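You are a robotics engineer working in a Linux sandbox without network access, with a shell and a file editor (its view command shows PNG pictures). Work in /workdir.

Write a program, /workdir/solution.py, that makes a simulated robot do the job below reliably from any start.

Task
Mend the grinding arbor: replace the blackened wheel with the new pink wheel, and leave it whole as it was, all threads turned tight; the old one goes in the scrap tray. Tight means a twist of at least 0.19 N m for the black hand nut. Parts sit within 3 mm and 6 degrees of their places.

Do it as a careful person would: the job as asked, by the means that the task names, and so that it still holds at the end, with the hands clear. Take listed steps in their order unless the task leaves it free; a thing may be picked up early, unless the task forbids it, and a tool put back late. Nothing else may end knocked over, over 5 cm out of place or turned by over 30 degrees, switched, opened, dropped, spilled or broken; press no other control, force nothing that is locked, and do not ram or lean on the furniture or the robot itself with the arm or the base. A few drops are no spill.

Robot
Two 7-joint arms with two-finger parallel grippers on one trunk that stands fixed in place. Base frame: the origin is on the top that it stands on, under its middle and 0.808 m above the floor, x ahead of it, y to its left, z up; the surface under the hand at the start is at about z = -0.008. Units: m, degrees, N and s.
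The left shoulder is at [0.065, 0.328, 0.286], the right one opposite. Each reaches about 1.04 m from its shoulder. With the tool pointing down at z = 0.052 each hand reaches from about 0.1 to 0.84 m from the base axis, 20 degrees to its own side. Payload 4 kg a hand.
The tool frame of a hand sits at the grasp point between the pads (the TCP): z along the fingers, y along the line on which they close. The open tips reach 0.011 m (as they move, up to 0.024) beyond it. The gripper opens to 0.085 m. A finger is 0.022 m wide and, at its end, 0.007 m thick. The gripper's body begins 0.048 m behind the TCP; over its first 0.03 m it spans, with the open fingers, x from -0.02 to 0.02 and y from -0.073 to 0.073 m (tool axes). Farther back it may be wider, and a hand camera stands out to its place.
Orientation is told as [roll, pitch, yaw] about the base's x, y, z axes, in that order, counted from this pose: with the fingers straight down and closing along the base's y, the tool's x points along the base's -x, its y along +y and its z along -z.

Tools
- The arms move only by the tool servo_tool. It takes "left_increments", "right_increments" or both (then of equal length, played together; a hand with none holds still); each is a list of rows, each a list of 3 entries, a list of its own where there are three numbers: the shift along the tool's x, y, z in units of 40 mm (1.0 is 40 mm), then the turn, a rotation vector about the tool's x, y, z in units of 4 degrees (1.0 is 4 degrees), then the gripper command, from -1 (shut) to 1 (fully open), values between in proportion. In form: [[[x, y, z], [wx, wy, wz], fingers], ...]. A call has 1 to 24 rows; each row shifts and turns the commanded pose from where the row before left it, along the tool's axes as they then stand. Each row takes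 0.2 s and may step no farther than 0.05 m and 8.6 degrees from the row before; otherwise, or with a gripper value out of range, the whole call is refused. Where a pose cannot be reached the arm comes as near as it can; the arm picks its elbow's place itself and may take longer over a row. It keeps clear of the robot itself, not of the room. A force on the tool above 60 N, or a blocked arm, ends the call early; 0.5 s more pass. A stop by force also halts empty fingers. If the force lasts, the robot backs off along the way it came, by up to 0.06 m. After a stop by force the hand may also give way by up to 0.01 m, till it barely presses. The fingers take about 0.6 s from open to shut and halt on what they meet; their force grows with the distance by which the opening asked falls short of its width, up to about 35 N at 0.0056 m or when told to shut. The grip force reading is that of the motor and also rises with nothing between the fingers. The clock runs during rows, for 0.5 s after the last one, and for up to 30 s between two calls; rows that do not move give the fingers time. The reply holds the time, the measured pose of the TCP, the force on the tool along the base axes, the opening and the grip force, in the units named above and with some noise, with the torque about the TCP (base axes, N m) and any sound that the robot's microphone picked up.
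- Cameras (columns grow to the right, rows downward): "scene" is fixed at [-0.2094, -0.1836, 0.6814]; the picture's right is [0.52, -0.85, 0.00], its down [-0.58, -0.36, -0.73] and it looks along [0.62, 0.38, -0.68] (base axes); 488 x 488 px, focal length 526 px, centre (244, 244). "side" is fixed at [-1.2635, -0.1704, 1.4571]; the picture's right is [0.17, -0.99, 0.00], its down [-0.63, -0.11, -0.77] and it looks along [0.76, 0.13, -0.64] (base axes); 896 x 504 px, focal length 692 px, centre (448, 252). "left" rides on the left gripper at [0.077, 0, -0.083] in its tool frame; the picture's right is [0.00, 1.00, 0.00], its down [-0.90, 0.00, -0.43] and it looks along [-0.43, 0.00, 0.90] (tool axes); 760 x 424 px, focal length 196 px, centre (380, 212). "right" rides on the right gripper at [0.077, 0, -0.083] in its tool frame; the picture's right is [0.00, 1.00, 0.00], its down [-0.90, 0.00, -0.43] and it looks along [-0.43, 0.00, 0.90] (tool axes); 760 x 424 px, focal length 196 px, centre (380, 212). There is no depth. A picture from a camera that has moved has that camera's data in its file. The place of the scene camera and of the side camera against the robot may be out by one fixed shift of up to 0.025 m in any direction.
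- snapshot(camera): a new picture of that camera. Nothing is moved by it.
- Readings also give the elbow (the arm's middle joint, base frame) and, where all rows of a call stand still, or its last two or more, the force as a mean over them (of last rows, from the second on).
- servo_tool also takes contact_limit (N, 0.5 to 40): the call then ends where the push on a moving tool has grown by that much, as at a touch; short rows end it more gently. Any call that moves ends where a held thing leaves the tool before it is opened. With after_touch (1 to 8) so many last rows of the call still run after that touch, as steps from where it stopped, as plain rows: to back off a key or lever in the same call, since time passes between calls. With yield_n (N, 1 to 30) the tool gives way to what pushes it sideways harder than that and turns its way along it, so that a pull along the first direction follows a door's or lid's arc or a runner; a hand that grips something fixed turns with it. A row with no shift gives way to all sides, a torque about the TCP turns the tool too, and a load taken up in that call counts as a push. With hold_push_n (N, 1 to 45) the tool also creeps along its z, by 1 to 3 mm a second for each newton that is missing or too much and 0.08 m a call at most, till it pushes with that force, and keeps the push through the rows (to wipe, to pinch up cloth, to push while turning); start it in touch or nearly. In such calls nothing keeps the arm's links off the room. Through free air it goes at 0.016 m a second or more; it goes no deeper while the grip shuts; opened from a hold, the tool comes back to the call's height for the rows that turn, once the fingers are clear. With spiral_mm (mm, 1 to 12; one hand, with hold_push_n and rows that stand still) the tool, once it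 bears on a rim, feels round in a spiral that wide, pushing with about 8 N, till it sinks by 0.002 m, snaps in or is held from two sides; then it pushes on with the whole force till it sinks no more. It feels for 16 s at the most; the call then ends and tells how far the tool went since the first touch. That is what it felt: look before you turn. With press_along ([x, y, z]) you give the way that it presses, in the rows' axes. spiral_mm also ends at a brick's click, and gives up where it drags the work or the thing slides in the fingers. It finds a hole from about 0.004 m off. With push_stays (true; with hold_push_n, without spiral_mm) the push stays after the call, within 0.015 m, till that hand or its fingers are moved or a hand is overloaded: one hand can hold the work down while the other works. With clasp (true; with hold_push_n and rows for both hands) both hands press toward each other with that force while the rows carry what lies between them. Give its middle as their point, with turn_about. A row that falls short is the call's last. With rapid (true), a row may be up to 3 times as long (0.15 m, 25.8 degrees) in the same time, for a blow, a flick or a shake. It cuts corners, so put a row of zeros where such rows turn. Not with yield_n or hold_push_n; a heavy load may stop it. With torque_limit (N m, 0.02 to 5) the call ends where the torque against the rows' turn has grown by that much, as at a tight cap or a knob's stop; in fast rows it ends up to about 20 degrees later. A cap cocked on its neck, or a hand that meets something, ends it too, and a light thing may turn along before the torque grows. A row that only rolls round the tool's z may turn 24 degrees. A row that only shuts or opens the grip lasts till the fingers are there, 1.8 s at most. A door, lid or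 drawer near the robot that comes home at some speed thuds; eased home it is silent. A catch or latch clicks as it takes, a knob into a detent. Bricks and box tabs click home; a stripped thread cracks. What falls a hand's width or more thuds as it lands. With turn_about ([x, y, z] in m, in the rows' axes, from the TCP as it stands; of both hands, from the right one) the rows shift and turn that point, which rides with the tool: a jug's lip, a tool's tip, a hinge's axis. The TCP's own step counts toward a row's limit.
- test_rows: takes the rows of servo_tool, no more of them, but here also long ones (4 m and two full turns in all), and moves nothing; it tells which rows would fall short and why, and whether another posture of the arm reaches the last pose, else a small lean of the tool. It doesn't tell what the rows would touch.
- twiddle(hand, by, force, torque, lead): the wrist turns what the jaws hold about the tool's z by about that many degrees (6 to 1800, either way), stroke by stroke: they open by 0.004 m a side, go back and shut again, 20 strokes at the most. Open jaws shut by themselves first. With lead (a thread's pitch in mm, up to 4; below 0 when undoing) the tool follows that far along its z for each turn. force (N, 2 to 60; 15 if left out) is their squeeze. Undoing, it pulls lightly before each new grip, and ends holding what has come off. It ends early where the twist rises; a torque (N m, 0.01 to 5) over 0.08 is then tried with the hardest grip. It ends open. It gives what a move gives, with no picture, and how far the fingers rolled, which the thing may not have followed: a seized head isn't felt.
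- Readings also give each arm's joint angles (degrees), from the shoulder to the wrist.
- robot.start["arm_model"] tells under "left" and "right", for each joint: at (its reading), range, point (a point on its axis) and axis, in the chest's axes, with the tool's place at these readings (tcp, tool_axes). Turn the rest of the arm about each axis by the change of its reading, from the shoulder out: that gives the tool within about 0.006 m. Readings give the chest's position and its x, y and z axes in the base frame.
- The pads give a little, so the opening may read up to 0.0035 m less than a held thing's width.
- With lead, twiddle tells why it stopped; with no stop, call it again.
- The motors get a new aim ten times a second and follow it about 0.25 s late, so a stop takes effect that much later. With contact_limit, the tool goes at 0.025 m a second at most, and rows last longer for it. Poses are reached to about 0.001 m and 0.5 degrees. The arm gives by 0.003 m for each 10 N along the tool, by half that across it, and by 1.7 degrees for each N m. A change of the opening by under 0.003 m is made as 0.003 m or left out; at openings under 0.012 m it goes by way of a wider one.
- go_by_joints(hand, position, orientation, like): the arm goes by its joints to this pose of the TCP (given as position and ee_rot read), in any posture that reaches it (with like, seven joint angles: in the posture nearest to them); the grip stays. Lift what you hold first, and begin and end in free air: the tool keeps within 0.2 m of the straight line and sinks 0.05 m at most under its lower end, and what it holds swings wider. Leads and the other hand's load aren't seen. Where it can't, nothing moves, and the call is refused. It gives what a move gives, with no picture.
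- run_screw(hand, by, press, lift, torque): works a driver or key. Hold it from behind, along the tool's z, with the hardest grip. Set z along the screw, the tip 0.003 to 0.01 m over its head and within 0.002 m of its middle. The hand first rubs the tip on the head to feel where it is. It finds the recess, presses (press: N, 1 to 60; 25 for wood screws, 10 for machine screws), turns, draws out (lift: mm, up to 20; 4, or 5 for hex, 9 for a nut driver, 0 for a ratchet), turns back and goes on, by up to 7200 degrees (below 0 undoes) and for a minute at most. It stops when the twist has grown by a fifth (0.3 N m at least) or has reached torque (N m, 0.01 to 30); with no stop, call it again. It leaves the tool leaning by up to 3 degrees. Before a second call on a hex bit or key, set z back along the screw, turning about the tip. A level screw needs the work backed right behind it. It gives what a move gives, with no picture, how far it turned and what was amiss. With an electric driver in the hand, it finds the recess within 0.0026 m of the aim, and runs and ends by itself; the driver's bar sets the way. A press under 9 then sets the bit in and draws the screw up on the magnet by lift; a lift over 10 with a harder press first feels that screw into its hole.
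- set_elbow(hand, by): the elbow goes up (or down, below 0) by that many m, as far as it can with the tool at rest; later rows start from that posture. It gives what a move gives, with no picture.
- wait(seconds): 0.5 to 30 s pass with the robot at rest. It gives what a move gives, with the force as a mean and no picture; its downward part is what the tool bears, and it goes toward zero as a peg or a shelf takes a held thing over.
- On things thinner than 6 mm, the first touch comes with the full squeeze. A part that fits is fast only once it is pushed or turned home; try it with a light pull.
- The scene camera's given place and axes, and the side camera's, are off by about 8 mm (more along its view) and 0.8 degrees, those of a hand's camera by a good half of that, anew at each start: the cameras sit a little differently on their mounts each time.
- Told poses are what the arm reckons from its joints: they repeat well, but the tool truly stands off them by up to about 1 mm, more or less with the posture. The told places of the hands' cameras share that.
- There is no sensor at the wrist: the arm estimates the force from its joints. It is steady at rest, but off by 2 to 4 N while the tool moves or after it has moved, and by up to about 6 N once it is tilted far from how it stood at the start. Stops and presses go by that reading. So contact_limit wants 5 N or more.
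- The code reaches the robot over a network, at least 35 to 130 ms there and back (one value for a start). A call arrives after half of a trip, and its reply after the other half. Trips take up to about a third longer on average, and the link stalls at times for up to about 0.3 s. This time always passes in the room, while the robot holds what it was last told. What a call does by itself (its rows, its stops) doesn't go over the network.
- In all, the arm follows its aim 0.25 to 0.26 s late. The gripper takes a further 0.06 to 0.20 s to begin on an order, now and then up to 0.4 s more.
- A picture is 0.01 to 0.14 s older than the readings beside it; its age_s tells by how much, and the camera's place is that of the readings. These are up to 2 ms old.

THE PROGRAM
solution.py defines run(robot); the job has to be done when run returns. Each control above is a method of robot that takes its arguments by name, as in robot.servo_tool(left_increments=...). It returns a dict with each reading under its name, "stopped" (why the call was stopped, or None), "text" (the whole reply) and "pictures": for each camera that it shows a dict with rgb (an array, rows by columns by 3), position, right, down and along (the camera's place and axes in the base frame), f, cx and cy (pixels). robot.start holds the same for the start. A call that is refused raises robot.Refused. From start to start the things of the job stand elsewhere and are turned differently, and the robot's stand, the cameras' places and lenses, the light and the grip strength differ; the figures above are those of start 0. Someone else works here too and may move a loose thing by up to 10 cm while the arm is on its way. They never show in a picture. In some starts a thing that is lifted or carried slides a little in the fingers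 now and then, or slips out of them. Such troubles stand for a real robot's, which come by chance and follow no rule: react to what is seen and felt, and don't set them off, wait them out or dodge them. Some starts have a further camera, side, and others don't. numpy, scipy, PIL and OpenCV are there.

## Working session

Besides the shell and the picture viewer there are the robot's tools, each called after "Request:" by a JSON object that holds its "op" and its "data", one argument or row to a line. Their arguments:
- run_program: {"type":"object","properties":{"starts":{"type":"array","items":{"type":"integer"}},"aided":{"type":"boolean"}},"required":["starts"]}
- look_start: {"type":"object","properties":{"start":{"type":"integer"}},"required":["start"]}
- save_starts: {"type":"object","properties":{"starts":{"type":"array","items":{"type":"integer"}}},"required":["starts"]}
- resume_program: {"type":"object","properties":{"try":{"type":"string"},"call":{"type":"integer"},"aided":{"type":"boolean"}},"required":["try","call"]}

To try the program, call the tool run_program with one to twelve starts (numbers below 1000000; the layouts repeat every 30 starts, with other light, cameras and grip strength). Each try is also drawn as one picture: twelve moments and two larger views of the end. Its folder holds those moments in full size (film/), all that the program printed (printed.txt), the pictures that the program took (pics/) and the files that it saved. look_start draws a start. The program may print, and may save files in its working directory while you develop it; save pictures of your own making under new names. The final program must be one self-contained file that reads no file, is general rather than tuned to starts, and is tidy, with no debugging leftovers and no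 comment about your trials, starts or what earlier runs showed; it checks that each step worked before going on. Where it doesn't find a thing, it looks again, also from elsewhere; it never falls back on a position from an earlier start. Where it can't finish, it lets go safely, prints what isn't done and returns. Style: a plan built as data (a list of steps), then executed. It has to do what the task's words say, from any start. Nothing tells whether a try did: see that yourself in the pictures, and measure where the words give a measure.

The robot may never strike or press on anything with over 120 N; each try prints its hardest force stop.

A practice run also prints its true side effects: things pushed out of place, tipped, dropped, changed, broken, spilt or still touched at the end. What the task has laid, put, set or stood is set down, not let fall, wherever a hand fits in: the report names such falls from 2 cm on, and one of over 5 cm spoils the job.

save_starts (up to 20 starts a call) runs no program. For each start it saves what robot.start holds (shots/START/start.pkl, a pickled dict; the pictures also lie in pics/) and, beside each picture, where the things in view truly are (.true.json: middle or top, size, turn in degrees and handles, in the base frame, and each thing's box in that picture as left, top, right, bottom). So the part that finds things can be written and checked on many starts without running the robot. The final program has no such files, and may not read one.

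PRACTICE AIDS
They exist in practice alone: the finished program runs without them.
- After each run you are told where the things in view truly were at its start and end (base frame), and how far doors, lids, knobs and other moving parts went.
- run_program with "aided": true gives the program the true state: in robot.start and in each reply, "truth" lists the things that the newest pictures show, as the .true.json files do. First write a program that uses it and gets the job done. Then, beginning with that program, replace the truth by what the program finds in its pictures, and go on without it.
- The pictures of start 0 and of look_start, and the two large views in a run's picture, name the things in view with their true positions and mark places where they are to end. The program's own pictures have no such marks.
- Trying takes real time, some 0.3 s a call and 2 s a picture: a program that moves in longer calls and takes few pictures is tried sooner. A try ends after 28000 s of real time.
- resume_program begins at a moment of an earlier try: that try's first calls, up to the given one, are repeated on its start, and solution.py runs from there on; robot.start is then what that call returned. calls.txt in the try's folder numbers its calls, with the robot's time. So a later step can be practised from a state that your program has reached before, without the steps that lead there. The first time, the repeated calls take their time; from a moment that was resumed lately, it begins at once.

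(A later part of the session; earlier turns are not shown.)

```bash
cd /workdir && cat src/20_fit.py
```

```text
# ---------------------------------------------------------------------------
# Measuring rings: fit their outlines to the edges in the pictures
# ---------------------------------------------------------------------------

def outline(view, rings):
    """Visible points on the rings' edges, and the way outward at each in the picture."""
    points, normals = [], []
    for number, (part, centre, axis) in enumerate(rings):
        across = unit(np.cross(axis, view.axes[:, 1]))
        turn = np.linspace(0, 2 * np.pi, 64, endpoint=False)[:, None]
        out = across * np.cos(turn) + np.cross(axis, across) * np.sin(turn)
        face = axis * part.height / 2 * np.sign((view.eye - centre) @ axis)
        near = out @ (view.eye - centre) > part.radius
        edges = [centre + out * part.radius + np.where(near[:, None], -face, face)]
        if part.label is not None:
            edges.append(centre + face + out * LABEL_RADIUS)
        elif part is FLANGE and len(rings) == 1:
            edges.append(centre + face + out * part.bore)
        for edge in edges:
            along = unit(view.project(edge + 1e-4 * np.cross(axis, out)) - view.project(edge))
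            visible = view.shows(edge, 5)
            for upper in rings[number + 1:]:
                wider = upper._replace(part=upper.part._replace(radius=upper.part.radius + 0.0015))
                visible &= cast(wider, view.eye, edge - view.eye) == MISS
            points.append(edge[visible])
            normals.append(np.column_stack([along[:, 1], -along[:, 0]])[visible])
    return np.concatenate(points), np.concatenate(normals)


def find_edges(view, points, normals, search):
    """The strongest edge within search pixels of each point: its pixel and a weight."""
    steps = np.arange(-search - 0.5, search + 0.51, 0.25)
    start = view.project(points)
    line = start[:, None] + steps[None, :, None] * normals[:, None]
    half = 0.75 * normals[:, None]
    slope = np.linalg.norm(read_pixels(view.shades, line + half)
                           - read_pixels(view.shades, line - half), axis=-1)
    slope = ndimage.gaussian_filter1d(slope, 1.0, axis=1, mode="nearest")
    before, here, after = slope[:, :-2], slope[:, 1:-1], slope[:, 2:]
    merit = here * (here >= before) * (here > after) * np.exp(-0.5 * (steps[1:-1] / search) ** 2)
    best = (np.arange(len(points)), merit.argmax(axis=1))
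    bend = np.minimum(before[best] - 2 * here[best] + after[best], -1e-9)
    offset = steps[1:-1][best[1]] + np.clip(0.125 * (before[best] - after[best]) / bend, -0.25, 0.25)
    weight = np.clip((here[best] - 0.03) / 0.09, 0, 1) * (merit[best] > 0)
    return start + offset[:, None] * normals, weight


def fit_outline(views, rings, moved, spread, search=3.0):
    """Fit unknowns that move the rings, or the cameras, to the edges in the views.

    moved(unknowns) returns the rotation and the shift to apply to the rings;
    spread is how large each unknown is expected to be.  Returns the unknowns and
    the share of the outline that then lies on an edge.
    """
    unknowns = np.zeros(len(spread))
    for reach in (search, search, 2.0, 1.5):
        turn, shift = moved(unknowns)
        placed = [Ring(r.part, turn @ r.centre + shift, turn @ r.axis) for r in rings]
        edges = []
        for view in views:
            points, normals = outline(view, placed)
            edges.append((view, (points - shift) @ turn, normals,
                          *find_edges(view, points, normals, reach)))
        weights = np.concatenate([entry[4] for entry in edges])

        def misses(values):
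            turn, shift = moved(values)
            return np.concatenate([
                np.sum((view.project(points @ turn.T + shift) - pixels) * normals, axis=1)
                for view, points, normals, pixels, _ in edges])

        def cost(values):
            miss = misses(values)
            eased = np.sign(miss) * np.sqrt(np.log1p((miss / 0.6) ** 2))
            return np.concatenate([eased * weights, values / spread])

        unknowns = least_squares(cost, unknowns, x_scale=spread, max_nfev=12).x
    on_edge = (np.abs(misses(unknowns)) < 0.7) & (weights > 0.1)
    return unknowns, on_edge.sum() / max(len(on_edge), 1)


def measure(views, rings, spread=(0.005, 0.005, 0.001), search=3.0):
    """By how much the rings stand off their supposed place, and the fit's quality."""
    return fit_outline(views, rings, lambda shift: (np.eye(3), shift), np.array(spread), search)


def support(view, rings):
    """The share of the rings' outline that lies on edges of the picture."""
    points, normals = outline(view, rings)
    pixels, weights = find_edges(view, points, normals, 2.0)
    return np.sum(weights * np.exp(-np.sum((pixels - view.project(points)) ** 2, axis=1))) / max(len(points), 1)


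def fit_any_pose(view, flat):
    """The ring that shows where flat would, be it propped up or on edge; None if no pose fits well."""
    table = flat.centre[2] - flat.part.height / 2

    def guess(axis, ground):
        ring = flat._replace(axis=axis)
        ring = ring._replace(centre=view.ground(view.project(flat.centre), ground + half_height(ring)))
        return ring._replace(centre=ring.centre + match(view, [ring], 0.015)[1])

    def fit(ring, sway):
        def moved(values):
            turn = Rotation.from_rotvec(values[3:]).as_matrix()
            return turn, ring.centre + values[:3] - turn @ ring.centre

        values, quality = fit_outline([view], [ring], moved, np.array([0.002, 0.002, 0.0005] + [sway] * 3))
        fitted = Ring(ring.part, ring.centre + values[:3], moved(values)[0] @ ring.axis)
        return quality + 2 * match(view, [fitted], 0.001)[0] + 0.25 * is_level(fitted), fitted

    tilted = sorted((guess(toward(tilt)[:2] @ [UP, toward(side)], table)
                     for tilt, side in product((20, 42, 66, 90), range(0, 360, 20))),
                    key=lambda ring: -2 * match(view, [ring], 0.001)[0] - support(view, [ring]))
    fits = [fit(guess(UP, table + z), 0.001) for z in (0.0, PLATE.height)]
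    merit, ring = max(fits + [fit(ring, 0.08) for ring in tilted[:5]], key=lambda found: found[0])
    return ring if merit > 2.2 else None


def ring_rise(view, part, foot):
    """How far over its seat a part stands on the spindle, and the share of its top that is seen there."""
    rises = np.arange(0, SPINDLE_TOP - part.seat + 0.002, 0.001)
    seen = np.array([support(view, [top_face(*stacked([part], foot + rise * UP))]) for rise in rises])
    return rises[np.argmax(seen + 0.08 * (rises == 0))], seen.max()


def nut_rise(view, foot):
    """How far the nut stands over its seat, by its far rim; None if that is not seen."""
    rises = np.arange(-0.004, THREAD_LENGTH + 0.008, 0.00025)
    out = np.array([toward(bearing(foot - view.eye) + angle) for angle in range(-50, 51, 5)])
    top = foot + UP * (NUT.seat + NUT.height + rises[:, None, None])
    inside, outside = (view.sample(view.rgb.max(axis=-1), top + out * (NUT.radius + off))
                       for off in (-0.0012, 0.0008))
    step = np.median(outside - inside, axis=1)
    return rises[step.argmax()] if step.max() > 0.15 else None


def calibrate(views, rings):
    """Find a hand camera's true mount from views of the same rings from all round.

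    The rings' height must be right.  Returns the mount, the rings' level shift
    and the fit's quality.
    """
    spread = np.array([0.004] * 3 + [0.008] * 3 + [0.02] * 2)
    top = rings[-1].centre
    pixels = [view.project(top + match(view, rings, 0.015)[1]) for view in views]

    def moved(values):
        for view in views:
            view.remount(values[:6])
        return np.eye(3), np.append(values[6:], 0.0)

    def rough_cost(values):
        place = top + moved(values)[1]
        return np.concatenate([view.project(place) - seen for view, seen in zip(views, pixels)]
                              + [values / spread])

    rough = least_squares(rough_cost, np.zeros(8), x_scale=spread, loss="soft_l1").x
    fine, quality = fit_outline(views, rings, lambda values: moved(rough + values), spread, 2.5)
    return (rough + fine)[:6], moved(rough + fine)[1], quality


# ---------------------------------------------------------------------------
# Finding the tray, the leaflet and bare table
# ---------------------------------------------------------------------------

# The leaflet leans back from its foot line.  Its dark figures, by which it is
# recognised, are given as (across, up, width, height, darkness).
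LEAFLET_WIDTH, LEAFLET_LENGTH, LEAFLET_DEPTH, LEAFLET_SLOPE = 0.42, 0.305, 0.193, 60.0
LEAFLET_FIGURES = [
    (-0.079, 0.291, 0.237, 0.022, 0.4), (-0.152, 0.181, 0.080, 0.030, 0.7),
    (-0.050, 0.220, 0.038, 0.026, 0.35), (-0.049, 0.168, 0.080, 0.030, 0.25),
    (0.050, 0.210, 0.038, 0.028, 0.6), (0.050, 0.158, 0.060, 0.030, 0.2),
    (0.152, 0.228, 0.032, 0.020, 0.5), (0.152, 0.166, 0.075, 0.030, 0.25),
    (-0.153, 0.076, 0.046, 0.027, 0.3), (-0.050, 0.078, 0.034, 0.024, 0.8),
    (0.050, 0.089, 0.034, 0.060, 0.55), (0.051, 0.045, 0.080, 0.030, 0.7),
    (0.152, 0.067, 0.062, 0.060, 0.7), (-0.015, 0.127, 0.020, 0.014, 0.8)]

# A thing on the table: a point at table level and the direction of its length.
Placement = namedtuple("Placement", "place yaw")


def in_frame(placement, points):
    """Points as (along, across, up) of a placed thing."""
    axes = np.column_stack([toward(placement.yaw), toward(placement.yaw + 90), UP])
    return (points - placement.place) @ axes


def past_gripper(pixels):
    """Which pixels of a hand camera cannot show its own gripper."""
    below = pixels[..., 1] - 222
    return (below < 0) | (np.abs(pixels[..., 0] - 380) > 85 + 1.6 * below)


def is_hand_view(view):
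    return view.focal < 300


def find_leaflet(views, near, table):
    """The middle of the leaflet's foot line, or None; it faces the place near."""
    step = 0.01
    across, up = np.arange(-0.7, 0.701, step), np.arange(0.01, 0.301, step)
    u, v = np.meshgrid(np.arange(-0.2, 0.201, step), up)
    pattern = sum(dark * np.clip((wide / 2 - abs(u - x)) / step + 0.5, 0, 1)
                  * np.clip((high / 2 - abs(v - y)) / step + 0.5, 0, 1)
                  for x, y, wide, high, dark in LEAFLET_FIGURES)
    pattern = ndimage.gaussian_filter(pattern, 0.7).astype(np.float32)
    inks = []
    for view in views:
        light = view.shades[..., 0]
        paper = cv2.morphologyEx(light, cv2.MORPH_CLOSE, np.ones((55, 55), np.uint8))
        ink = 1 - light / np.maximum(paper, 0.2)
        if is_hand_view(view):
            ink[~past_gripper(np.moveaxis(np.indices(ink.shape)[::-1], 0, -1))] = 0.15
        inks.append(cv2.GaussianBlur(ink, (0, 0), 3.0))
    gaps, slope = np.arange(0.04, 0.5, 0.0125), np.radians(LEAFLET_SLOPE)
    best, found = 0.3, None
    for yaw in range(0, 360, 5):
        side, back = toward(yaw), toward(yaw + 90)
        points = (at_height(near, table) + gaps[:, None, None, None] * back
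                  + up[:, None, None] * (back * np.cos(slope) + UP * np.sin(slope))
                  + across[:, None] * side).reshape(-1, len(across), 3)
        merit = 0
        for view, ink in zip(views, inks):
            strips = cv2.remap(ink, view.project(points).astype(np.float32), None,
                               cv2.INTER_LINEAR, borderValue=0.15)
            likeness = cv2.matchTemplate(strips, pattern, cv2.TM_CCOEFF_NORMED)[::len(up)]
            merit = merit + np.clip(likeness, 0, 0.99) ** 3 * (likeness < 0.99)
        gap, column = np.unravel_index(np.argmax(merit), merit.shape)
        if merit[gap, column] > best:
            best = merit[gap, column]
            offset = gaps[gap] * back + across[column + pattern.shape[1] // 2] * side
            found = Placement(at_height(near, table) + offset, yaw)
    return found


def tray_corners(tray):
    """Points that span the tray, with its corners cut."""
    length, width = toward(tray.yaw), toward(tray.yaw + 90)
    return np.array([tray.place + a * (TRAY_SIZE[0] / 2 - cut) * length
                     + b * (TRAY_SIZE[1] / 2 - 0.005 + cut) * width + z * UP
                     for a, b, cut, z in product((-1, 1), (-1, 1), (0, 0.005), (0, TRAY_SIZE[2]))])


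def red_mask(view):
    red, green, blue = np.moveaxis(cv2.GaussianBlur(view.rgb, (0, 0), 0.7), -1, 0)
    return ((red > 1.75 * np.maximum(green, blue)) & (red > 0.25)).astype(np.uint8)


def find_tray(view, table):
    """The red tray in one view as (share of its outline that was seen, placement)."""
    best = (0.0, None)
    for contour in cv2.findContours(red_mask(view), cv2.RETR_EXTERNAL, cv2.CHAIN_APPROX_NONE)[0]:
        pixels = contour[::max(1, len(contour) // 70), 0].astype(float)
        flat = view.ground(pixels, table + TRAY_SIZE[2] / 2)[:, :2].astype(np.float32)
        middle, sides, angle = cv2.minAreaRect(flat * 1000)
        if not (50 < min(sides) and 100 < max(sides) < 230):
            continue

        def shape(values):
            corners = view.project(tray_corners(Placement(at_height(values, table), values[2])))
            return corners[cv2.convexHull(corners.astype(np.float32), returnPoints=False)[:, 0]]

        def misses(values):
            corners = shape(values)
            along = unit(np.roll(corners, -1, axis=0) - corners)
            outward = np.column_stack([along[:, 1], -along[:, 0]])
            beyond = np.sum((pixels[:, None] - corners) * outward, axis=-1).max(axis=1)
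            return beyond / view.scale(at_height(values, table))

        for yaw in (angle, angle + 90):
            fit = least_squares(misses, [middle[0] / 1000, middle[1] / 1000, yaw],
                                x_scale=[0.01, 0.01, 10], loss="cauchy", f_scale=0.004)
            seen = cv2.arcLength(pixels.astype(np.float32), True) * np.mean(np.exp(-(fit.fun / 0.005) ** 2))
            share = seen / max(cv2.arcLength(shape(fit.x).astype(np.float32), True),
                               cv2.arcLength(pixels.astype(np.float32), True))
            if share > best[0]:
                best = (share, Placement(at_height(fit.x, table), fit.x[2]))
    return best


def tray_cover(view, tray):
    """How much of the tray's red inside is hidden, as a share of a wheel's face."""
    step = 0.003
    grid = level_grid(tray.place, 0.09, step, tray.place[2] + TRAY_FLOOR + WORN.height)
    inside = np.all(np.abs(in_frame(tray, grid)[..., :2]) < TRAY_SIZE[:2] / 2 - 0.008, axis=-1)
    hidden = inside & (view.sample(red_mask(view).astype(np.float32), grid) < 0.5)
    return hidden.sum() * step ** 2 / (np.pi * WORN.radius ** 2)


def bare_table(view, grid):
    """Which points of a level grid a hand camera shows as plain table."""
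    smooth = cv2.GaussianBlur(view.shades, (0, 0), 1.2)
    light = np.maximum(smooth[..., 0], 0.05)
    steep = np.linalg.norm(np.gradient(np.log(light)), axis=0)
    plain = (np.linalg.norm(smooth[..., 1:], axis=-1) < 0.14 * light) & (light > 0.5) & (steep < 0.045)
    pixels = view.project(grid)
    return (read_pixels(plain.astype(np.float32), pixels) > 0.9) & view.shows(grid, 3) & past_gripper(pixels)
```

```bash
cd /workdir && cat src/30_arm.py src/40_bench.py
```

```text
# ---------------------------------------------------------------------------
# The arms
# ---------------------------------------------------------------------------

UPPER_ARM, FOREARM, HAND_LENGTH, LINK_RADIUS = 0.4208, 0.3143, 0.31, 0.055
FULL_OPENING = 0.085
CAMERA_OFFSET = 0.077
SHIFT_UNIT, TURN_UNIT, MAX_ROWS = 0.04, 4.0, 24
HEADINGS = range(0, 360, 15)

# A pose of the tool: heading is the side on which its camera stands, and the
# fingers point down, leaning toward that side by lean.
Pose = namedtuple("Pose", "place heading lean")


def tool_axes(heading, lean):
    ahead, cos, sin = toward(heading), np.cos(np.radians(lean)), np.sin(np.radians(lean))
    return np.column_stack([ahead * cos + UP * sin, toward(heading - 90), ahead * sin - UP * cos])


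def posed(target, anchor, heading, lean):
    """The pose that brings anchor, a point in the tool's frame, to target."""
    return Pose(target - tool_axes(heading, lean) @ anchor, heading, lean)


def raised(pose, by):
    return pose._replace(place=pose.place + by * UP)


def fingertip(opening):
    """How far the fingertips reach beyond the TCP."""
    return np.sqrt(0.05715 ** 2 - (opening / 2 - 0.0049) ** 2) - 0.0325


def grasp_pose(ring, heading, lean):
    """The pose that takes a ring across its middle, as low down as the fingertips may go."""
    sin, cos = abs(np.sin(np.radians(lean))), np.cos(np.radians(lean))
    above = max(0.002 + 0.008 * cos + 0.011 * sin - half_height(ring), 0.0)
    anchor = UP * (fingertip(2 * ring.part.radius) - 0.008)
    return posed(ring.centre + above * UP, anchor, heading, lean)


def grasp_poses(ring, lean):
    """All the ways to take a ring; one that is tilted has to be taken by its level diameter."""
    across = [bearing(ring.axis) + side + turn for side in (0, 180) for turn in (-10, 0, 10)]
    return [grasp_pose(ring, heading, lean) for heading in (HEADINGS if is_level(ring) else across)]


def level_lean(load):
    """The lean at which a held ring lies level, or as nearly so as the hand may lean."""
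    lean = np.degrees(np.arctan2(-load.axis[0], load.axis[2]))
    return float(np.clip((lean + 65) % 180 - 65, -20, 65))


class Hand:
    """One arm with its gripper and its camera."""

    def __init__(self, robot, side):
        self.robot, self.side = robot, side
        self.sign = 1 if side == "right" else -1
        self.shoulder = np.array([0.06, -0.33 * self.sign, 0.286])
        self.reply = robot.start
        self.opening = FULL_OPENING     # as last asked
        self.aim = None                 # the pose last asked, unless the arm was stopped since
        self.mount = np.zeros(6)        # the correction of the camera's place
        self.doubt = 0.01               # how far off a place measured by that camera may be
        self.load = None                # the held Ring, in the tool's frame
        self.load_mark = 0.0            # where that showed in the picture when it was grasped
        self.parked = False

    # -- readings

    def reading(self, name):
        return np.asarray(self.reply[f"{self.side}_{name}"], float)

    @property
    def axes(self):
        turn = Rotation.from_euler("xyz", self.reading("ee_rot"), degrees=True)
        return turn.as_matrix() @ np.diag([-1.0, 1.0, -1.0])

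    @property
    def pose(self):
        """The present pose, with its heading wound as far as the wrist is."""
        axes = self.axes
        lean = np.degrees(np.arctan2(axes[2, 0], -axes[2, 2]))
        pose = Pose(self.reading("position"), bearing(axes[:, 1]) + 90, lean)
        return self.wound(pose, self.sign * self.reading("joint angles")[6])

    @property
    def carried(self):
        """The held ring in the base frame."""
        part, centre, axis = self.load
        return Ring(part, self.reading("position") + self.axes @ centre, self.axes @ axis)

    @property
    def contorted(self):
        """Whether the wrist has flipped over, which leaves it too little room to turn."""
        joints = self.reading("joint angles")
        return abs(self.pose.lean) < 5 and (joints[5] < -5 or abs(joints[4]) > 105)

    # -- what the arm can do

    def wrist(self, pose):
        return pose.place - HAND_LENGTH * tool_axes(pose.heading, pose.lean)[:, 2]

    def outward(self, pose):
        """The heading at which the wrist's last joint is in the middle of its range."""
        return bearing(self.wrist(pose) - self.shoulder)

    def wound(self, pose, twist=0.0):
        """The same pose, its heading within half a turn of this twist of the wrist."""
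        middle = self.outward(pose) + twist
        return pose._replace(heading=middle + wrap(pose.heading - middle))

    def elbow(self, wrist, swing=0):
        """The elbow's place when it has swung aside from the top by this angle."""
        span = np.linalg.norm(wrist - self.shoulder)
        out = (wrist - self.shoulder) / span
        top = unit(UP - out[2] * out)
        aside = toward(swing)[:2] @ [top, toward(bearing(out) + 90)]
        along = min((span ** 2 + UPPER_ARM ** 2 - FOREARM ** 2) / (2 * span), UPPER_ARM)
        return self.shoulder + along * out + np.sqrt(UPPER_ARM ** 2 - along ** 2) * aside

    def lifted(self, pose, z):
        """A pose brought up to this height, and drawn in as far as the arm's length requires."""
        high = raised(pose, max(z - pose.place[2], 0.0))
        span = max(np.linalg.norm(self.wrist(pose) - self.shoulder), 0.7)
        out = self.wrist(high) - self.shoulder
        excess = max(apart(out, (0, 0)) - np.sqrt(span ** 2 - out[2] ** 2), 0.0)
        return high._replace(place=high.place - excess * toward(bearing(out)))

    def strain(self, pose):
        """How near the arm comes to its limits: 0 is at ease, over 1 is out of reach."""
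        wrist = self.wrist(pose)
        span = np.linalg.norm(wrist - self.shoulder)
        straight = unit(wrist - self.elbow(wrist)) @ unit(pose.place - wrist)
        return max(abs(span - 0.495) / 0.228, 0.2 / apart(wrist, self.shoulder),
                   np.degrees(np.arccos(np.clip(straight, -1, 1))) / 112,
                   abs(pose.heading - self.outward(pose)) / 168)

    def body(self, pose, opening, load):
        """Spheres (x, y, z, radius) that cover the hand and its load."""
        half, tip = opening / 2, fingertip(opening)
        pad = [(x, half + 0.004, tip - up, 0.008) for x in (-0.005, 0.005) for up in (0.007, 0.019, 0.031)]
        paired = np.array(pad + [(0, half + 0.018, tip - 0.05, 0.018), (0, 0.045, -0.075, 0.03),
                                 (0.055, 0.025, -0.155, 0.028)])
        spheres = [paired, paired * [1, -1, 1, 1], [(0, 0, -z, 0.047) for z in (0.11, 0.16, 0.21, 0.26, 0.31)],
                   [(0.083, 0, -0.097, 0.03), (-0.035, 0, -0.095, 0.03)]]
        if load is not None:
            thick = load.part.height / 2
            across = np.cross(load.axis, [0.0, 1.0, 0.0])
            for x, y, _ in map(toward, range(0, 360, 45)):
                rim = load.centre + (x * across + y * np.array([0, 1, 0])) * (load.part.radius - thick)
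                spheres.append([(*rim, thick)])
        spheres = np.concatenate(spheres)
        spheres[:, :3] = pose.place + spheres[:, :3] @ tool_axes(pose.heading, pose.lean).T
        return spheres

    def links(self, pose):
        """Points along the arm, wherever its elbow may swing."""
        wrist = self.wrist(pose)
        elbows = np.array([self.elbow(wrist, swing) for swing in (-60, 0, 60)])
        return np.concatenate([np.linspace(wrist, elbows, 4),
                               np.linspace(elbows, self.shoulder, 5)[1:3]]).reshape(-1, 3)

    def sweep(self, start, end, arc=0.0, step=0.035):
        """Poses from start to end, straight (arc 0) or round the shoulder (arc 1)."""
        radii = [apart(pose.place, self.shoulder) for pose in (start, end)]
        angles = [bearing(pose.place - self.shoulder) for pose in (start, end)]
        length = max(np.linalg.norm(end.place - start.place), arc * np.linalg.norm(
            [radii[1] - radii[0], max(radii) * np.radians(angles[1] - angles[0]), end.place[2] - start.place[2]]))
        turn = np.hypot(end.heading - start.heading, end.lean - start.lean)
        count = max(1, int(np.ceil(max(length / step, turn / 7.8))))
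        poses = []
        for share in np.arange(1, count + 1) / count:
            mix = np.array([1 - share, share])
            straight = mix @ [start.place, end.place]
            curved = at_height(self.shoulder + (mix @ radii) * toward(mix @ angles), straight[2])
            poses.append(Pose(straight + arc * (curved - straight),
                              mix @ [start.heading, end.heading], mix @ [start.lean, end.lean]))
        return poses

    def can_follow(self, poses):
        every = int(np.ceil(len(poses) / MAX_ROWS))
        rows = self.rows(poses[::-every][::-1])
        return not self.robot.test_rows(**{f"{self.side}_increments": rows}).get(
            f"{self.side} hand would fall short")

    # -- moving

    def row(self, shift=np.zeros(3), turn=np.zeros(3)):
        return [(shift / SHIFT_UNIT).tolist(), (turn / TURN_UNIT).tolist(),
                float(2 * self.opening / FULL_OPENING - 1)]

    def rows(self, poses):
        """Rows through these poses.  They make up for only a part of the present
        error, since the joints stick a little and would else overshoot."""
        place, axes, rows = self.reading("position"), self.axes, []
        if self.aim is not None and np.linalg.norm(self.aim.place - place) < 0.003:
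            lag = Rotation.from_matrix(tool_axes(self.aim.heading, self.aim.lean) @ axes.T).as_rotvec()
            place = place + 0.6 * (self.aim.place - place)
            axes = Rotation.from_rotvec(0.6 * lag).as_matrix() @ axes
        for pose in poses:
            after = tool_axes(pose.heading, pose.lean)
            turn = Rotation.from_matrix(axes.T @ after).as_rotvec(degrees=True)
            rows.append(self.row(axes.T @ (pose.place - place), turn))
            place, axes = pose.place, after
        return rows

    def play(self, rows, aim, **options):
        """Play rows that lead to aim; tells whether they ran to their end without a stop."""
        self.aim = None
        for first in range(0, len(rows), MAX_ROWS):
            self.reply = self.robot.servo_tool(
                **{f"{self.side}_increments": rows[first:first + MAX_ROWS]}, **options)
            self.feel_load()
            if self.reply["stopped"]:
                return False
        if aim is not None and abs(wrap(aim.heading - self.pose.heading)) < 1 and "hold_push_n" not in options:
            self.aim = aim
        return True

    def feel_load(self):
        if self.load is None:
            return
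        part = self.load.part
        if "left the tool" in str(self.reply["stopped"]) or self.reading("gripper_width") < 1.4 * part.radius:
            raise Slip(self.carried)

    def follow(self, poses):
        """Move through free air."""
        if not self.play(self.rows(poses), poses[-1]) or np.linalg.norm(self.pose.place - poses[-1].place) > 0.02:
            raise Setback(f"the {self.side} hand did not get where it was sent")

    def move(self, pose, step=0.035):
        self.follow(self.sweep(self.pose, self.wound(pose), step=step))

    def probe(self, pose, force, step=0.004):
        """Move gently toward a pose; tells whether something stopped the hand."""
        rows = self.rows(self.sweep(self.pose, self.wound(pose), step=step))
        return not self.play(rows, pose, contact_limit=force)

    def roll(self, heading, **options):
        """Turn an upright hand on the spot; tells whether it got there without a stop."""
        turn = self.pose.heading - heading
        count = int(abs(turn) // 22) + 1
        aim = self.aim and self.aim._replace(heading=self.aim.heading - turn)
        return self.play([self.row(turn=UP * turn / count)] * count, aim, **options)

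    def set_jaws(self, opening):
        self.opening = min(opening, FULL_OPENING)
        if opening > 0:
            self.load = None
        self.play([self.row()], self.aim)

    def shut_on(self, part):
        """Shut the fingers; tells whether they hold something as wide as this part."""
        self.set_jaws(0.0)
        return abs(self.reading("gripper_width") - 2 * part.radius) < 0.0035

    def take_up(self, ring, pose):
        """Note that the ring, which the fingers centre between them, was grasped at pose."""
        axes = tool_axes(pose.heading, pose.lean)
        centre, axis = axes.T @ (ring.centre - pose.place), axes.T @ ring.axis
        self.load = Ring(ring.part, centre * [1, 0, 1], unit(axis * [1, 0, 1]))
        self.load_mark = self.sight_load()

    def sight_load(self):
        """How far toward the fingertips the load seems to be from its place."""
        view, ring, along = self.look(), self.carried, self.axes[:, 2]
        return max(np.arange(-0.005, 0.012, 0.00025),
                   key=lambda slide: support(view, [ring._replace(centre=ring.centre + slide * along)]))

    def load_has_slid(self):
        return abs(self.sight_load() - self.load_mark) > 0.0015

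    def rest(self):
        self.reply = self.robot.wait(seconds=0.5)
        self.feel_load()

    def tidy_elbow(self):
        """Turning the wrist swings the elbow out; bring it back on top."""
        if self.reading("elbow")[2] < self.elbow(self.wrist(self.pose))[2] - 0.02:
            self.reply = self.robot.set_elbow(hand=self.side, by=0.3)
            self.feel_load()

    def rise(self, z):
        self.play(self.rows(self.sweep(self.pose, self.lifted(self.pose, z))), None)

    def unfold(self, pose):
        """Go to an upright pose high over the bench, in the arm's plain posture."""
        self.aim, out = None, self.outward(pose)
        like = [self.sign * out, 5, 0, 90, 0, 85, self.sign * wrap(pose.heading - out)]
        self.reply = self.robot.go_by_joints(
            hand=self.side, position=pose.place.tolist(),
            orientation=[0.0, 0.0, float(wrap(pose.heading - 180))], like=[float(a) for a in like])

    def look(self):
        self.rest()
        return View(self.robot.snapshot(camera=self.side)["pictures"][self.side], self.mount)


# ---------------------------------------------------------------------------
# What is where, and how to get round it
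# ---------------------------------------------------------------------------

# The robot's own upright parts as (x, y, radius, top).
ROBOT_POSTS = [(0.0, 0.0, 0.06, 0.12), (-0.02, 0.0, 0.035, 1.0),
               (0.06, 0.33, 0.06, 0.34), (0.06, -0.33, 0.06, 0.34)]
BENCH_DEPTH = 0.40          # behind the leaflet's foot; farther back there may be a wall


def outside_posts(points, posts):
    """How far each point is beside and above each of some upright cylinders."""
    posts = np.array(posts)
    return np.stack([apart(points[:, None], posts) - posts[:, 2], points[:, 2:] - posts[:, 3]], axis=-1)


def nearest(outside):
    """The distance to the nearest of some solids, given how far outside of their faces it is."""
    return np.linalg.norm(np.maximum(outside, 0), axis=-1).min(axis=1)


class Bench:
    """What is known of the things on the bench."""

    def __init__(self):
        self.table = 0.0
        self.foot = None                # of the spindle, at the table's level
        self.stack = [WORN, SPACER, GREEN, FLANGE, NUT]
        self.loose = {}                 # Part -> Ring
        self.tray = self.leaflet = None
        self.bumps = []                 # points where something unseen was felt

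    def expect_loose(self, part, place):
        """Note that a part is to be looked for on the table round this place."""
        self.loose[part] = Ring(part, at_height(place, self.table + part.height / 2))

    def expect_on_spindle(self, part):
        del self.loose[part]
        self.stack.append(part)

    def distance(self, points, ignore=None):
        """From each point to the nearest thing on the bench, leaving out the part ignore."""
        posts = [(*self.foot[:2], PLATE.radius, self.table + PLATE.height - 0.002)]
        posts += [(x, y, 0.004, z) for x, y, z in self.bumps]
        if ignore not in self.stack:
            posts.append((*self.foot[:2], 0.029, self.table + 0.12))
        posts += [(*ring.centre[:2], part.radius, ring.centre[2] + half_height(ring))
                  for part, ring in self.loose.items() if part is not ignore]
        outside = [outside_posts(points, posts)]

        local = np.abs(in_frame(self.tray, points))
        wall = np.abs(np.max(local[:, :2] - TRAY_SIZE[:2] / 2, axis=1) + 0.002) - 0.002
        outside.append(np.column_stack([wall, local[:, 2] - TRAY_SIZE[2]])[:, None])

        if self.leaflet is not None:
            across, back, up = in_frame(self.leaflet, points).T
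            slope = np.radians(LEAFLET_SLOPE)
            wedge = np.max([up * np.cos(slope) - back * np.sin(slope), back - LEAFLET_DEPTH,
                            up - LEAFLET_LENGTH * np.sin(slope)], axis=0)
            margin = 0.1 * np.minimum(up - 0.08, 0.12)
            outside.append(np.column_stack([abs(across) - LEAFLET_WIDTH / 2 - margin, wedge - margin])[:, None])
        return nearest(np.concatenate(outside, axis=1))

    def in_sight(self, eye, place, part):
        """Whether no other part lies at a place, and nothing known would hide it from eye."""
        line = np.linspace(place + 0.012 * UP, eye, 40)
        return (all(apart(place, ring.centre) > other.radius + 0.005
                    for other, ring in self.loose.items() if other is not part)
                and min(self.distance(line, part).min(), nearest(outside_posts(line, ROBOT_POSTS)).min()) > 0)

    def clearance(self, hand, pose, opening=None, ignore=None):
        """The room round the hand and its arm: as it is now, or empty with the given opening."""
        spheres = (hand.body(pose, hand.reading("gripper_width"), hand.load) if opening is None
                   else hand.body(pose, opening, None))
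        centres, radii = spheres[:, :3], spheres[:, 3]
        other_arm = (hand.shoulder[0], -hand.shoulder[1], LINK_RADIUS, 1.0)
        rooms = [self.distance(centres, ignore) - radii,
                 self.distance(hand.links(pose), ignore) - LINK_RADIUS,
                 nearest(outside_posts(centres, ROBOT_POSTS + [other_arm])) - radii]
        if self.leaflet is not None:
            rooms.append(BENCH_DEPTH - in_frame(self.leaflet, centres)[:, 1] - radii)
        # The fingers may come right down to the table, so it counts only once it is touched.
        over_table = centres[:, 2] - radii - self.table + 0.003
        return np.concatenate(rooms + [over_table[over_table < 0]]).min()

    def effort(self, hand, pose, lift=0.0, opening=None, ignore=None):
        """How awkward it is to come down to a pose from lift above; infinite where it cannot be done."""
        pose = hand.wound(pose)
        strain = max(hand.strain(pose), hand.strain(raised(pose, lift)))
        room = self.clearance(hand, pose, opening, ignore) if strain < 1 else 0.0
        return strain ** 6 + 0.01 / room if room > 0.001 else np.inf

    def routes(self, hand, goal):
        """Clear ways to a pose, the lowest first."""
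        start, goal = hand.pose, hand.wound(goal)
        ends = [(pose.place, self.clearance(hand, pose)) for pose in (start, goal)]
        limit = max(1.0, hand.strain(start))

        def passable(pose):
            needed = min(room - 0.003 + 0.12 * apart(pose.place, place) for place, room in ends)
            return hand.strain(pose) <= limit and self.clearance(hand, pose) > min(needed, 0.02)

        heights = np.arange(min(start.place[2], goal.place[2]), 0.46, 0.025)
        for z, arc, turn in product(heights, (0.0, 1.0), ("on the way", "first", "last")):
            over_start, over_goal = hand.lifted(start, z), hand.lifted(goal, z)
            turning = {"on the way": [], "first": [over_start._replace(heading=goal.heading)],
                       "last": [over_goal._replace(heading=start.heading)]}[turn]
            corners = [start, over_start, *turning, over_goal, goal]
            path = [pose for a, b in zip(corners, corners[1:])
                    for pose in hand.sweep(a, b, arc, 0.018 if b is goal else 0.035) + [b]]
            if all(map(passable, path)):
                yield path
```

```bash
cd /workdir && sed -n 1,330p src/50_job.py
```

```text
# ---------------------------------------------------------------------------
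# The job
# ---------------------------------------------------------------------------

TIGHT = 0.25                # N m, with a margin over the twist that is asked for
STROKE = 240                # of the wrist on the nut
ATTEMPTS = 10               # for each step
LOOKOUT_HEIGHT = 0.42
# Where the left hand looks over the bench from, as (x, y, heading); the right one mirrors it.
LOOKOUTS = [(0.36, 0.20, -90), (0.38, 0.33, 90), (0.52, 0.18, 0), (0.30, 0.18, -150)]

# A way to hold things: with which hand, leaning by how much.
Stance = namedtuple("Stance", "hand lean")


def lookout(hand, number):
    x, y, heading = LOOKOUTS[number]
    return Pose(np.array([x, -hand.sign * y, LOOKOUT_HEIGHT]), -hand.sign * heading, 0)


class Job:
    def __init__(self, robot):
        self.robot = robot
        self.bench = Bench()
        self.hands = [Hand(robot, "right"), Hand(robot, "left")]
        self.hand = None            # the one that works on the arbor
        self.overviews = []         # hand pictures that show where the table is bare
        self.dead_ends = []         # (stance, place) to which no way was found in this step
        self.misses = []            # places where a grasp has failed in this step

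    @property
    def upright(self):
        return Stance(self.hand, 0)

    # -- getting about

    def stances(self):
        """All ways to hold things, with how much of a detour each is."""
        return {Stance(hand, lean): abs(lean) / 40 + (lean < 0) / 4 + (hand is not self.hand)
                for hand in self.hands for lean in (0, 15, -15, 30, 45, 55, 65)}

    def effort(self, stance, ring):
        """How awkward it is to take or leave a ring at its place."""
        failures = sum(failed == stance and apart(place, ring.centre) < 0.05 for failed, place in self.dead_ends)
        return 2 * failures + min(self.bench.effort(stance.hand, pose, 0.06, 2 * ring.part.radius + 0.012, ring.part)
                                  for pose in grasp_poses(ring, stance.lean))

    def stance_for(self, wanted, *rings):
        """A stance for the first of these rings that is within reach: the wanted one, if it will do."""
        for ring in rings:
            if self.effort(wanted, ring) < 2:
                return wanted
            efforts = {stance: self.effort(stance, ring) + detour for stance, detour in self.stances().items()}
            if np.isfinite(min(efforts.values())):
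                return min(efforts, key=efforts.get)
        raise NoWay(f"no hand reaches the place of the {rings[0].part.name}")

    def go(self, hand, poses, lift=0.0, opening=None, ignore=None):
        """Bring the hand to lift above the easiest of these poses, and return that pose."""
        for other in self.hands:
            if other is not hand and not other.parked:
                self.park(other)
        hand.parked = False
        pose = self.travel(hand, poses, lift, opening, ignore)
        if pose is None or hand.contorted:
            hand.rise(LOOKOUT_HEIGHT)
            hand.unfold(lookout(hand, 0))
            pose = self.travel(hand, poses, lift, opening, ignore)
        if pose is None:
            self.dead_ends.append((Stance(hand, round(poses[0].lean)), np.mean([p.place for p in poses], axis=0)))
            raise NoWay(f"the {hand.side} hand finds no way to its place")
        return pose

    def travel(self, hand, poses, lift=0.0, opening=None, ignore=None):
        """Like go, but only in the arm's present posture; returns None where no way is clear."""
        poses, heading = [hand.wound(pose) for pose in poses], hand.pose.heading
        efforts = [self.bench.effort(hand, pose, lift, opening, ignore) + abs(pose.heading - heading) / 600
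                   for pose in poses]
        for pose in [poses[k] for k in np.argsort(efforts)[:8] if np.isfinite(efforts[k])]:
            for path in islice(self.bench.routes(hand, raised(pose, lift)), 0, 8, 3):
                if hand.can_follow(path + [pose]):
                    hand.follow(path)
                    hand.tidy_elbow()
                    return pose
        return None

    def park(self, hand):
        """Swing an idle hand out to its side, though not toward the wall behind the leaflet."""
        for swing in (70, 35, 0):
            heading = -hand.sign * swing
            place = at_height(hand.shoulder + 0.33 * toward(heading), LOOKOUT_HEIGHT)
            if self.bench.leaflet is not None and in_frame(self.bench.leaflet, place)[1] < LEAFLET_DEPTH:
                break
        if self.travel(hand, [Pose(place, heading + turn, 0) for turn in (0, 45, -45)]) is None:
            hand.rise(LOOKOUT_HEIGHT)
            hand.unfold(Pose(place, heading, 0))
        hand.parked = True

    def look_down(self, stance, place, height):
        """A picture of a place from above, with the TCP about height over it.

        A leaning hand looks between its fingers, unless it holds something there.
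        """
        hand, lean = stance.hand, np.radians(stance.lean)
        offset = CAMERA_OFFSET - np.clip(0.135 * np.tan(lean), 0.0, CAMERA_OFFSET) * (hand.load is None)
        depth = max((height + offset * np.sin(lean)) / np.cos(lean), height)
        self.go(hand, [posed(place, [offset, 0, depth + more], heading, stance.lean)
                       for more in (0, 0.04, 0.1) for heading in HEADINGS])
        return hand.look()

    # -- finding things

    def overview(self, number):
        """Pictures of the whole bench, with the hands at one of their lookouts."""
        for hand in self.hands:
            hand.rise(LOOKOUT_HEIGHT)
        for hand in sorted(self.hands, key=lambda hand: -hand.sign * hand.pose.place[1]):
            hand.unfold(lookout(hand, number))
            hand.parked = False
        views = [hand.look() for hand in self.hands]
        for camera in sorted(set(self.robot.start["pictures"]) - {"left", "right"}):
            views.append(View(self.robot.snapshot(camera=camera)["pictures"][camera]))
        return views

    def chart(self, views):
        """Note where these pictures show the things; returns the names of those not seen."""
        bench, missing = self.bench, []

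        def best(part, build, z):
            found = sightings(views, part, build, bench.table + z, (0.52, 0.05), 0.6)
            return found[0][1] if found and max(found[0][0]) > 0.62 else None

        if self.hand is None:
            place = best(GREEN, lambda p: stacked([PLATE] + bench.stack, at_height(p, bench.table)), 0.08)
            if place is None:
                return ["arbor"]
            bench.foot = at_height(place, bench.table)
        for part in (PINK, BLUE):
            place = best(part, lambda p, part=part: [Ring(part, p)], part.height / 2)
            if place is None:
                missing.append(part.name)
            else:
                bench.loose[part] = Ring(part, place)
        share, tray = max((find_tray(view, bench.table) for view in views), key=lambda found: found[0])
        if share > 0.3:
            bench.tray = tray
        bench.leaflet = find_leaflet(views[-8:], bench.foot, bench.table) or bench.leaflet
        return missing + [name for name in ("tray", "leaflet") if getattr(bench, name) is None]

    def look_all_round(self, place):
        """Pictures of a place from several sides and heights."""
        hand, views = self.hand, []
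        out = bearing(place - hand.shoulder)
        for twist, offset, depth in [(-120, 0, 0.13), (-120, 1, 0.05), (-60, 0, 0.05), (0, 1, 0.05),
                                     (60, 0, 0.05), (120, 1, 0.05), (120, 0, 0.13)]:
            poses = [posed(place, [offset * CAMERA_OFFSET, 0, depth], out + twist + more, 0) for more in (-10, 10)]
            if any(np.isfinite(self.bench.effort(hand, pose)) for pose in poses):
                with suppress(NoWay):
                    self.go(hand, poses)
                    views.append(hand.look())
        if len(views) < 3:
            raise Setback(f"the {hand.side} hand cannot look at the arbor from all round")
        return views

    def feel_height(self, place):
        """Touch a surface with the shut fingers, and return its height."""
        hand, tip = self.hand, fingertip(0.0)
        pose = self.go(hand, [posed(place + 0.025 * UP, UP * tip, heading, 0) for heading in HEADINGS])
        hand.set_jaws(0.0)
        hand.move(raised(pose, -0.005))
        touched = hand.probe(raised(pose, -0.05), 6, step=0.0019)
        hand.rest()
        height = hand.pose.place[2] - tip
        hand.move(pose)
        hand.set_jaws(FULL_OPENING)
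        if not touched:
            raise Setback("the fingers felt nothing where the nut should be")
        return height

    def candidates(self, views, part, near, reach, least=0.35):
        """Rings that might be this loose part, the likeliest first."""
        def possible(view, place):
            on_gripper = is_hand_view(view) and not past_gripper(view.project(place))
            return (self.bench.in_sight(view.eye, place, part) and (not on_gripper or apart(place, near) < 0.05)
                    and sum(apart(place, miss) < 0.03 for miss in self.misses) < 3)

        found = sightings(views, part, lambda place: [Ring(part, place)], self.bench.table + part.height / 2,
                          near, reach, possible, 0.5 if part is FLANGE else least)
        return [Ring(part, place) for _, place in found]

    def leads(self, part, wanted):
        """Places where a loose part may lie, found by looking ever more widely."""
        last = self.bench.loose[part]
        yield last
        for reach, angle in [(0.0, 0), (0.13, 0), (0.13, 120), (0.13, 240)]:
            with suppress(NoWay):
                view = self.look_at(last._replace(centre=last.centre + reach * toward(angle)), wanted, 0.22)
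                yield from self.candidates([view], part, last.centre, 0.35)[:2]
        for number in range(len(LOOKOUTS)):
            yield from self.candidates(self.overview(number), part, (0.6, 0.0), 0.55)[:3]

    def look_at(self, ring, wanted, height):
        """A picture from over a ring; notes the other parts that it shows to have been shifted."""
        stance = self.stance_for(wanted, ring, ring._replace(centre=ring.centre + 0.16 * UP))
        view = self.look_down(stance, ring.centre, height)
        for part, noted in self.bench.loose.items():
            seen = part not in (ring.part, FLANGE) and self.candidates([view], part, noted.centre, 0.15, 0.82)
            if seen and apart(seen[0].centre, noted.centre) > 0.015:
                self.bench.loose[part] = seen[0]
        return view

    def recognise(self, view, guess):
        """The ring of a loose part as a picture from close by shows it, or None."""
        candidates = self.candidates([view], guess.part, guess.centre, 0.15)[:3]
        for flat in sorted(candidates, key=lambda ring: apart(ring.centre, guess.centre) > 0.01):
            quality = measure([view], [flat], (0.005, 0.005, 0.005))[1]
            off_the_foot = apart(flat.centre, self.bench.foot) > PLATE.radius + 0.005
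            if off_the_foot and quality > (0.4 if guess.part is FLANGE else 0.7):
                return flat._replace(centre=flat.centre + measure([view], [flat])[0] * [1, 1, 0])
            ring = fit_any_pose(view, flat)
            if ring is not None:
                return ring
        return None

    def examine(self, guess, wanted):
        """Measure a part from right above; returns its ring, or None if it isn't about there."""
        for _ in range(3):
            ring = self.recognise(self.look_at(guess, wanted, 0.05), guess)
            if ring is None or apart(ring.centre, guess.centre) < 0.02:
                return ring
            guess = ring
        return None

    def locate(self, part, wanted):
        """Find a loose part, wherever it has got to."""
        tried = []
        for guess in self.leads(part, wanted):
            if sum(apart(guess.centre, place) < 0.02 for place in tried) < 2:
                tried.append(guess.centre)
                with suppress(NoWay):
                    ring = self.examine(guess, wanted)
                    if ring is not None:
                        self.bench.loose[part] = ring
                        return ring
        self.bench.expect_on_spindle(part)
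        raise Setback(f"the {part.name} is nowhere to be seen on the table")

    def inspect_tray(self, stance):
        """Look from above where the tray now stands; tells whether a wheel lies in it."""
        bench, depth = self.bench, 0.19
        for _ in range(5):
            view = self.look_down(stance, bench.tray.place, depth)
            share, tray = find_tray(view, bench.table)
            if share < 0.25:
                depth = 0.3
                continue
            moved, bench.tray = apart(tray.place, bench.tray.place), tray
            if moved < 0.015:
                return tray_cover(view, tray) > 0.35
        raise Setback("the scrap tray is not to be seen")

    def look_at_spindle(self):
        self.go(self.hand, [self.spindle_pose(NUT, 0.045, twist) for twist in (0, -60, 60)])
        return self.hand.look()

    def rise_on_spindle(self, part):
        """Look how far over its seat the topmost part on the spindle stands."""
        view, foot = self.look_at_spindle(), self.bench.foot
        return (nut_rise(view, foot) or 0.0) if part is NUT else ring_rise(view, part, foot)[0]

    # -- taking and leaving

    def take(self, part, stance):
        """Get a part into the hand, level, wherever it is now."""
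        for _ in range(5):
            holder = next((hand for hand in self.hands if hand.load is not None), None)
            if holder is None:
                holder = self.lift_off(part) if part in self.bench.stack else self.pick_up(part, stance)
            if holder is stance.hand and abs(level_lean(holder.load) - stance.lean) < 2:
                return
            self.lay_aside(holder, stance)
        raise Setback(f"the {part.name} cannot be taken the right way")

    def pick_up(self, part, wanted):
        """Take a loose part, in the wanted stance if it lies within reach of that."""
        for _ in range(3):
            ring = self.locate(part, wanted)
            hand, lean = self.stance_for(wanted, ring)
            opening = min(2 * (part.radius + hand.doubt) + 0.012, FULL_OPENING)
            lift = 2 * half_height(ring) + 0.012
            hand.set_jaws(opening)
            pose = self.go(hand, grasp_poses(ring, lean), lift, opening - 0.006, part)
            if match(hand.look(), [ring], hand.doubt)[0] > 0.3:
                break
        else:
            self.misses.append(ring.centre)
            raise Setback(f"the {part.name} is not where it was seen")
        hand.move(raised(pose, lift - 0.008))
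        hand.probe(pose, 8, step=0.003)
        hand.rest()
        grasp = hand.pose
        if grasp.place[2] > pose.place[2] + 0.003:
            self.bench.bumps += [grasp.place + hand.axes @ (0, side * opening / 2, fingertip(opening))
                                 for side in (-1, 1)]
            raise Setback(f"the fingers met something beside the {part.name}")
        if not hand.shut_on(part):
            self.misses.append(ring.centre)
            raise Setback(f"the fingers missed the {part.name}")
        hand.take_up(self.bench.loose.pop(part), grasp)
        hand.move(raised(pose, 0.03), step=0.01)
        return hand

    def spindle_pose(self, part, rise, twist):
        """The pose that grasps a part on the spindle."""
        ring, = stacked([part], self.bench.foot + rise * UP)
        return grasp_pose(ring, bearing(ring.centre - self.hand.shoulder) + twist, 0)

    def reach_round(self, part, rise, twist):
        """Bring the open fingers round a part on the spindle."""
        hand, pose = self.hand, self.spindle_pose(part, rise, twist)
        lift = SPINDLE_TOP + 0.025 - part.seat - rise
        hand.set_jaws(2 * part.radius + 0.012)
        self.go(hand, [pose], lift, ignore=part)
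        hand.move(raised(pose, lift - 0.01))
        if hand.probe(raised(pose, 0.004), 10):
            raise Setback(f"the fingers met something beside the {part.name}")
        hand.move(pose)

    def lift_off(self, part):
```

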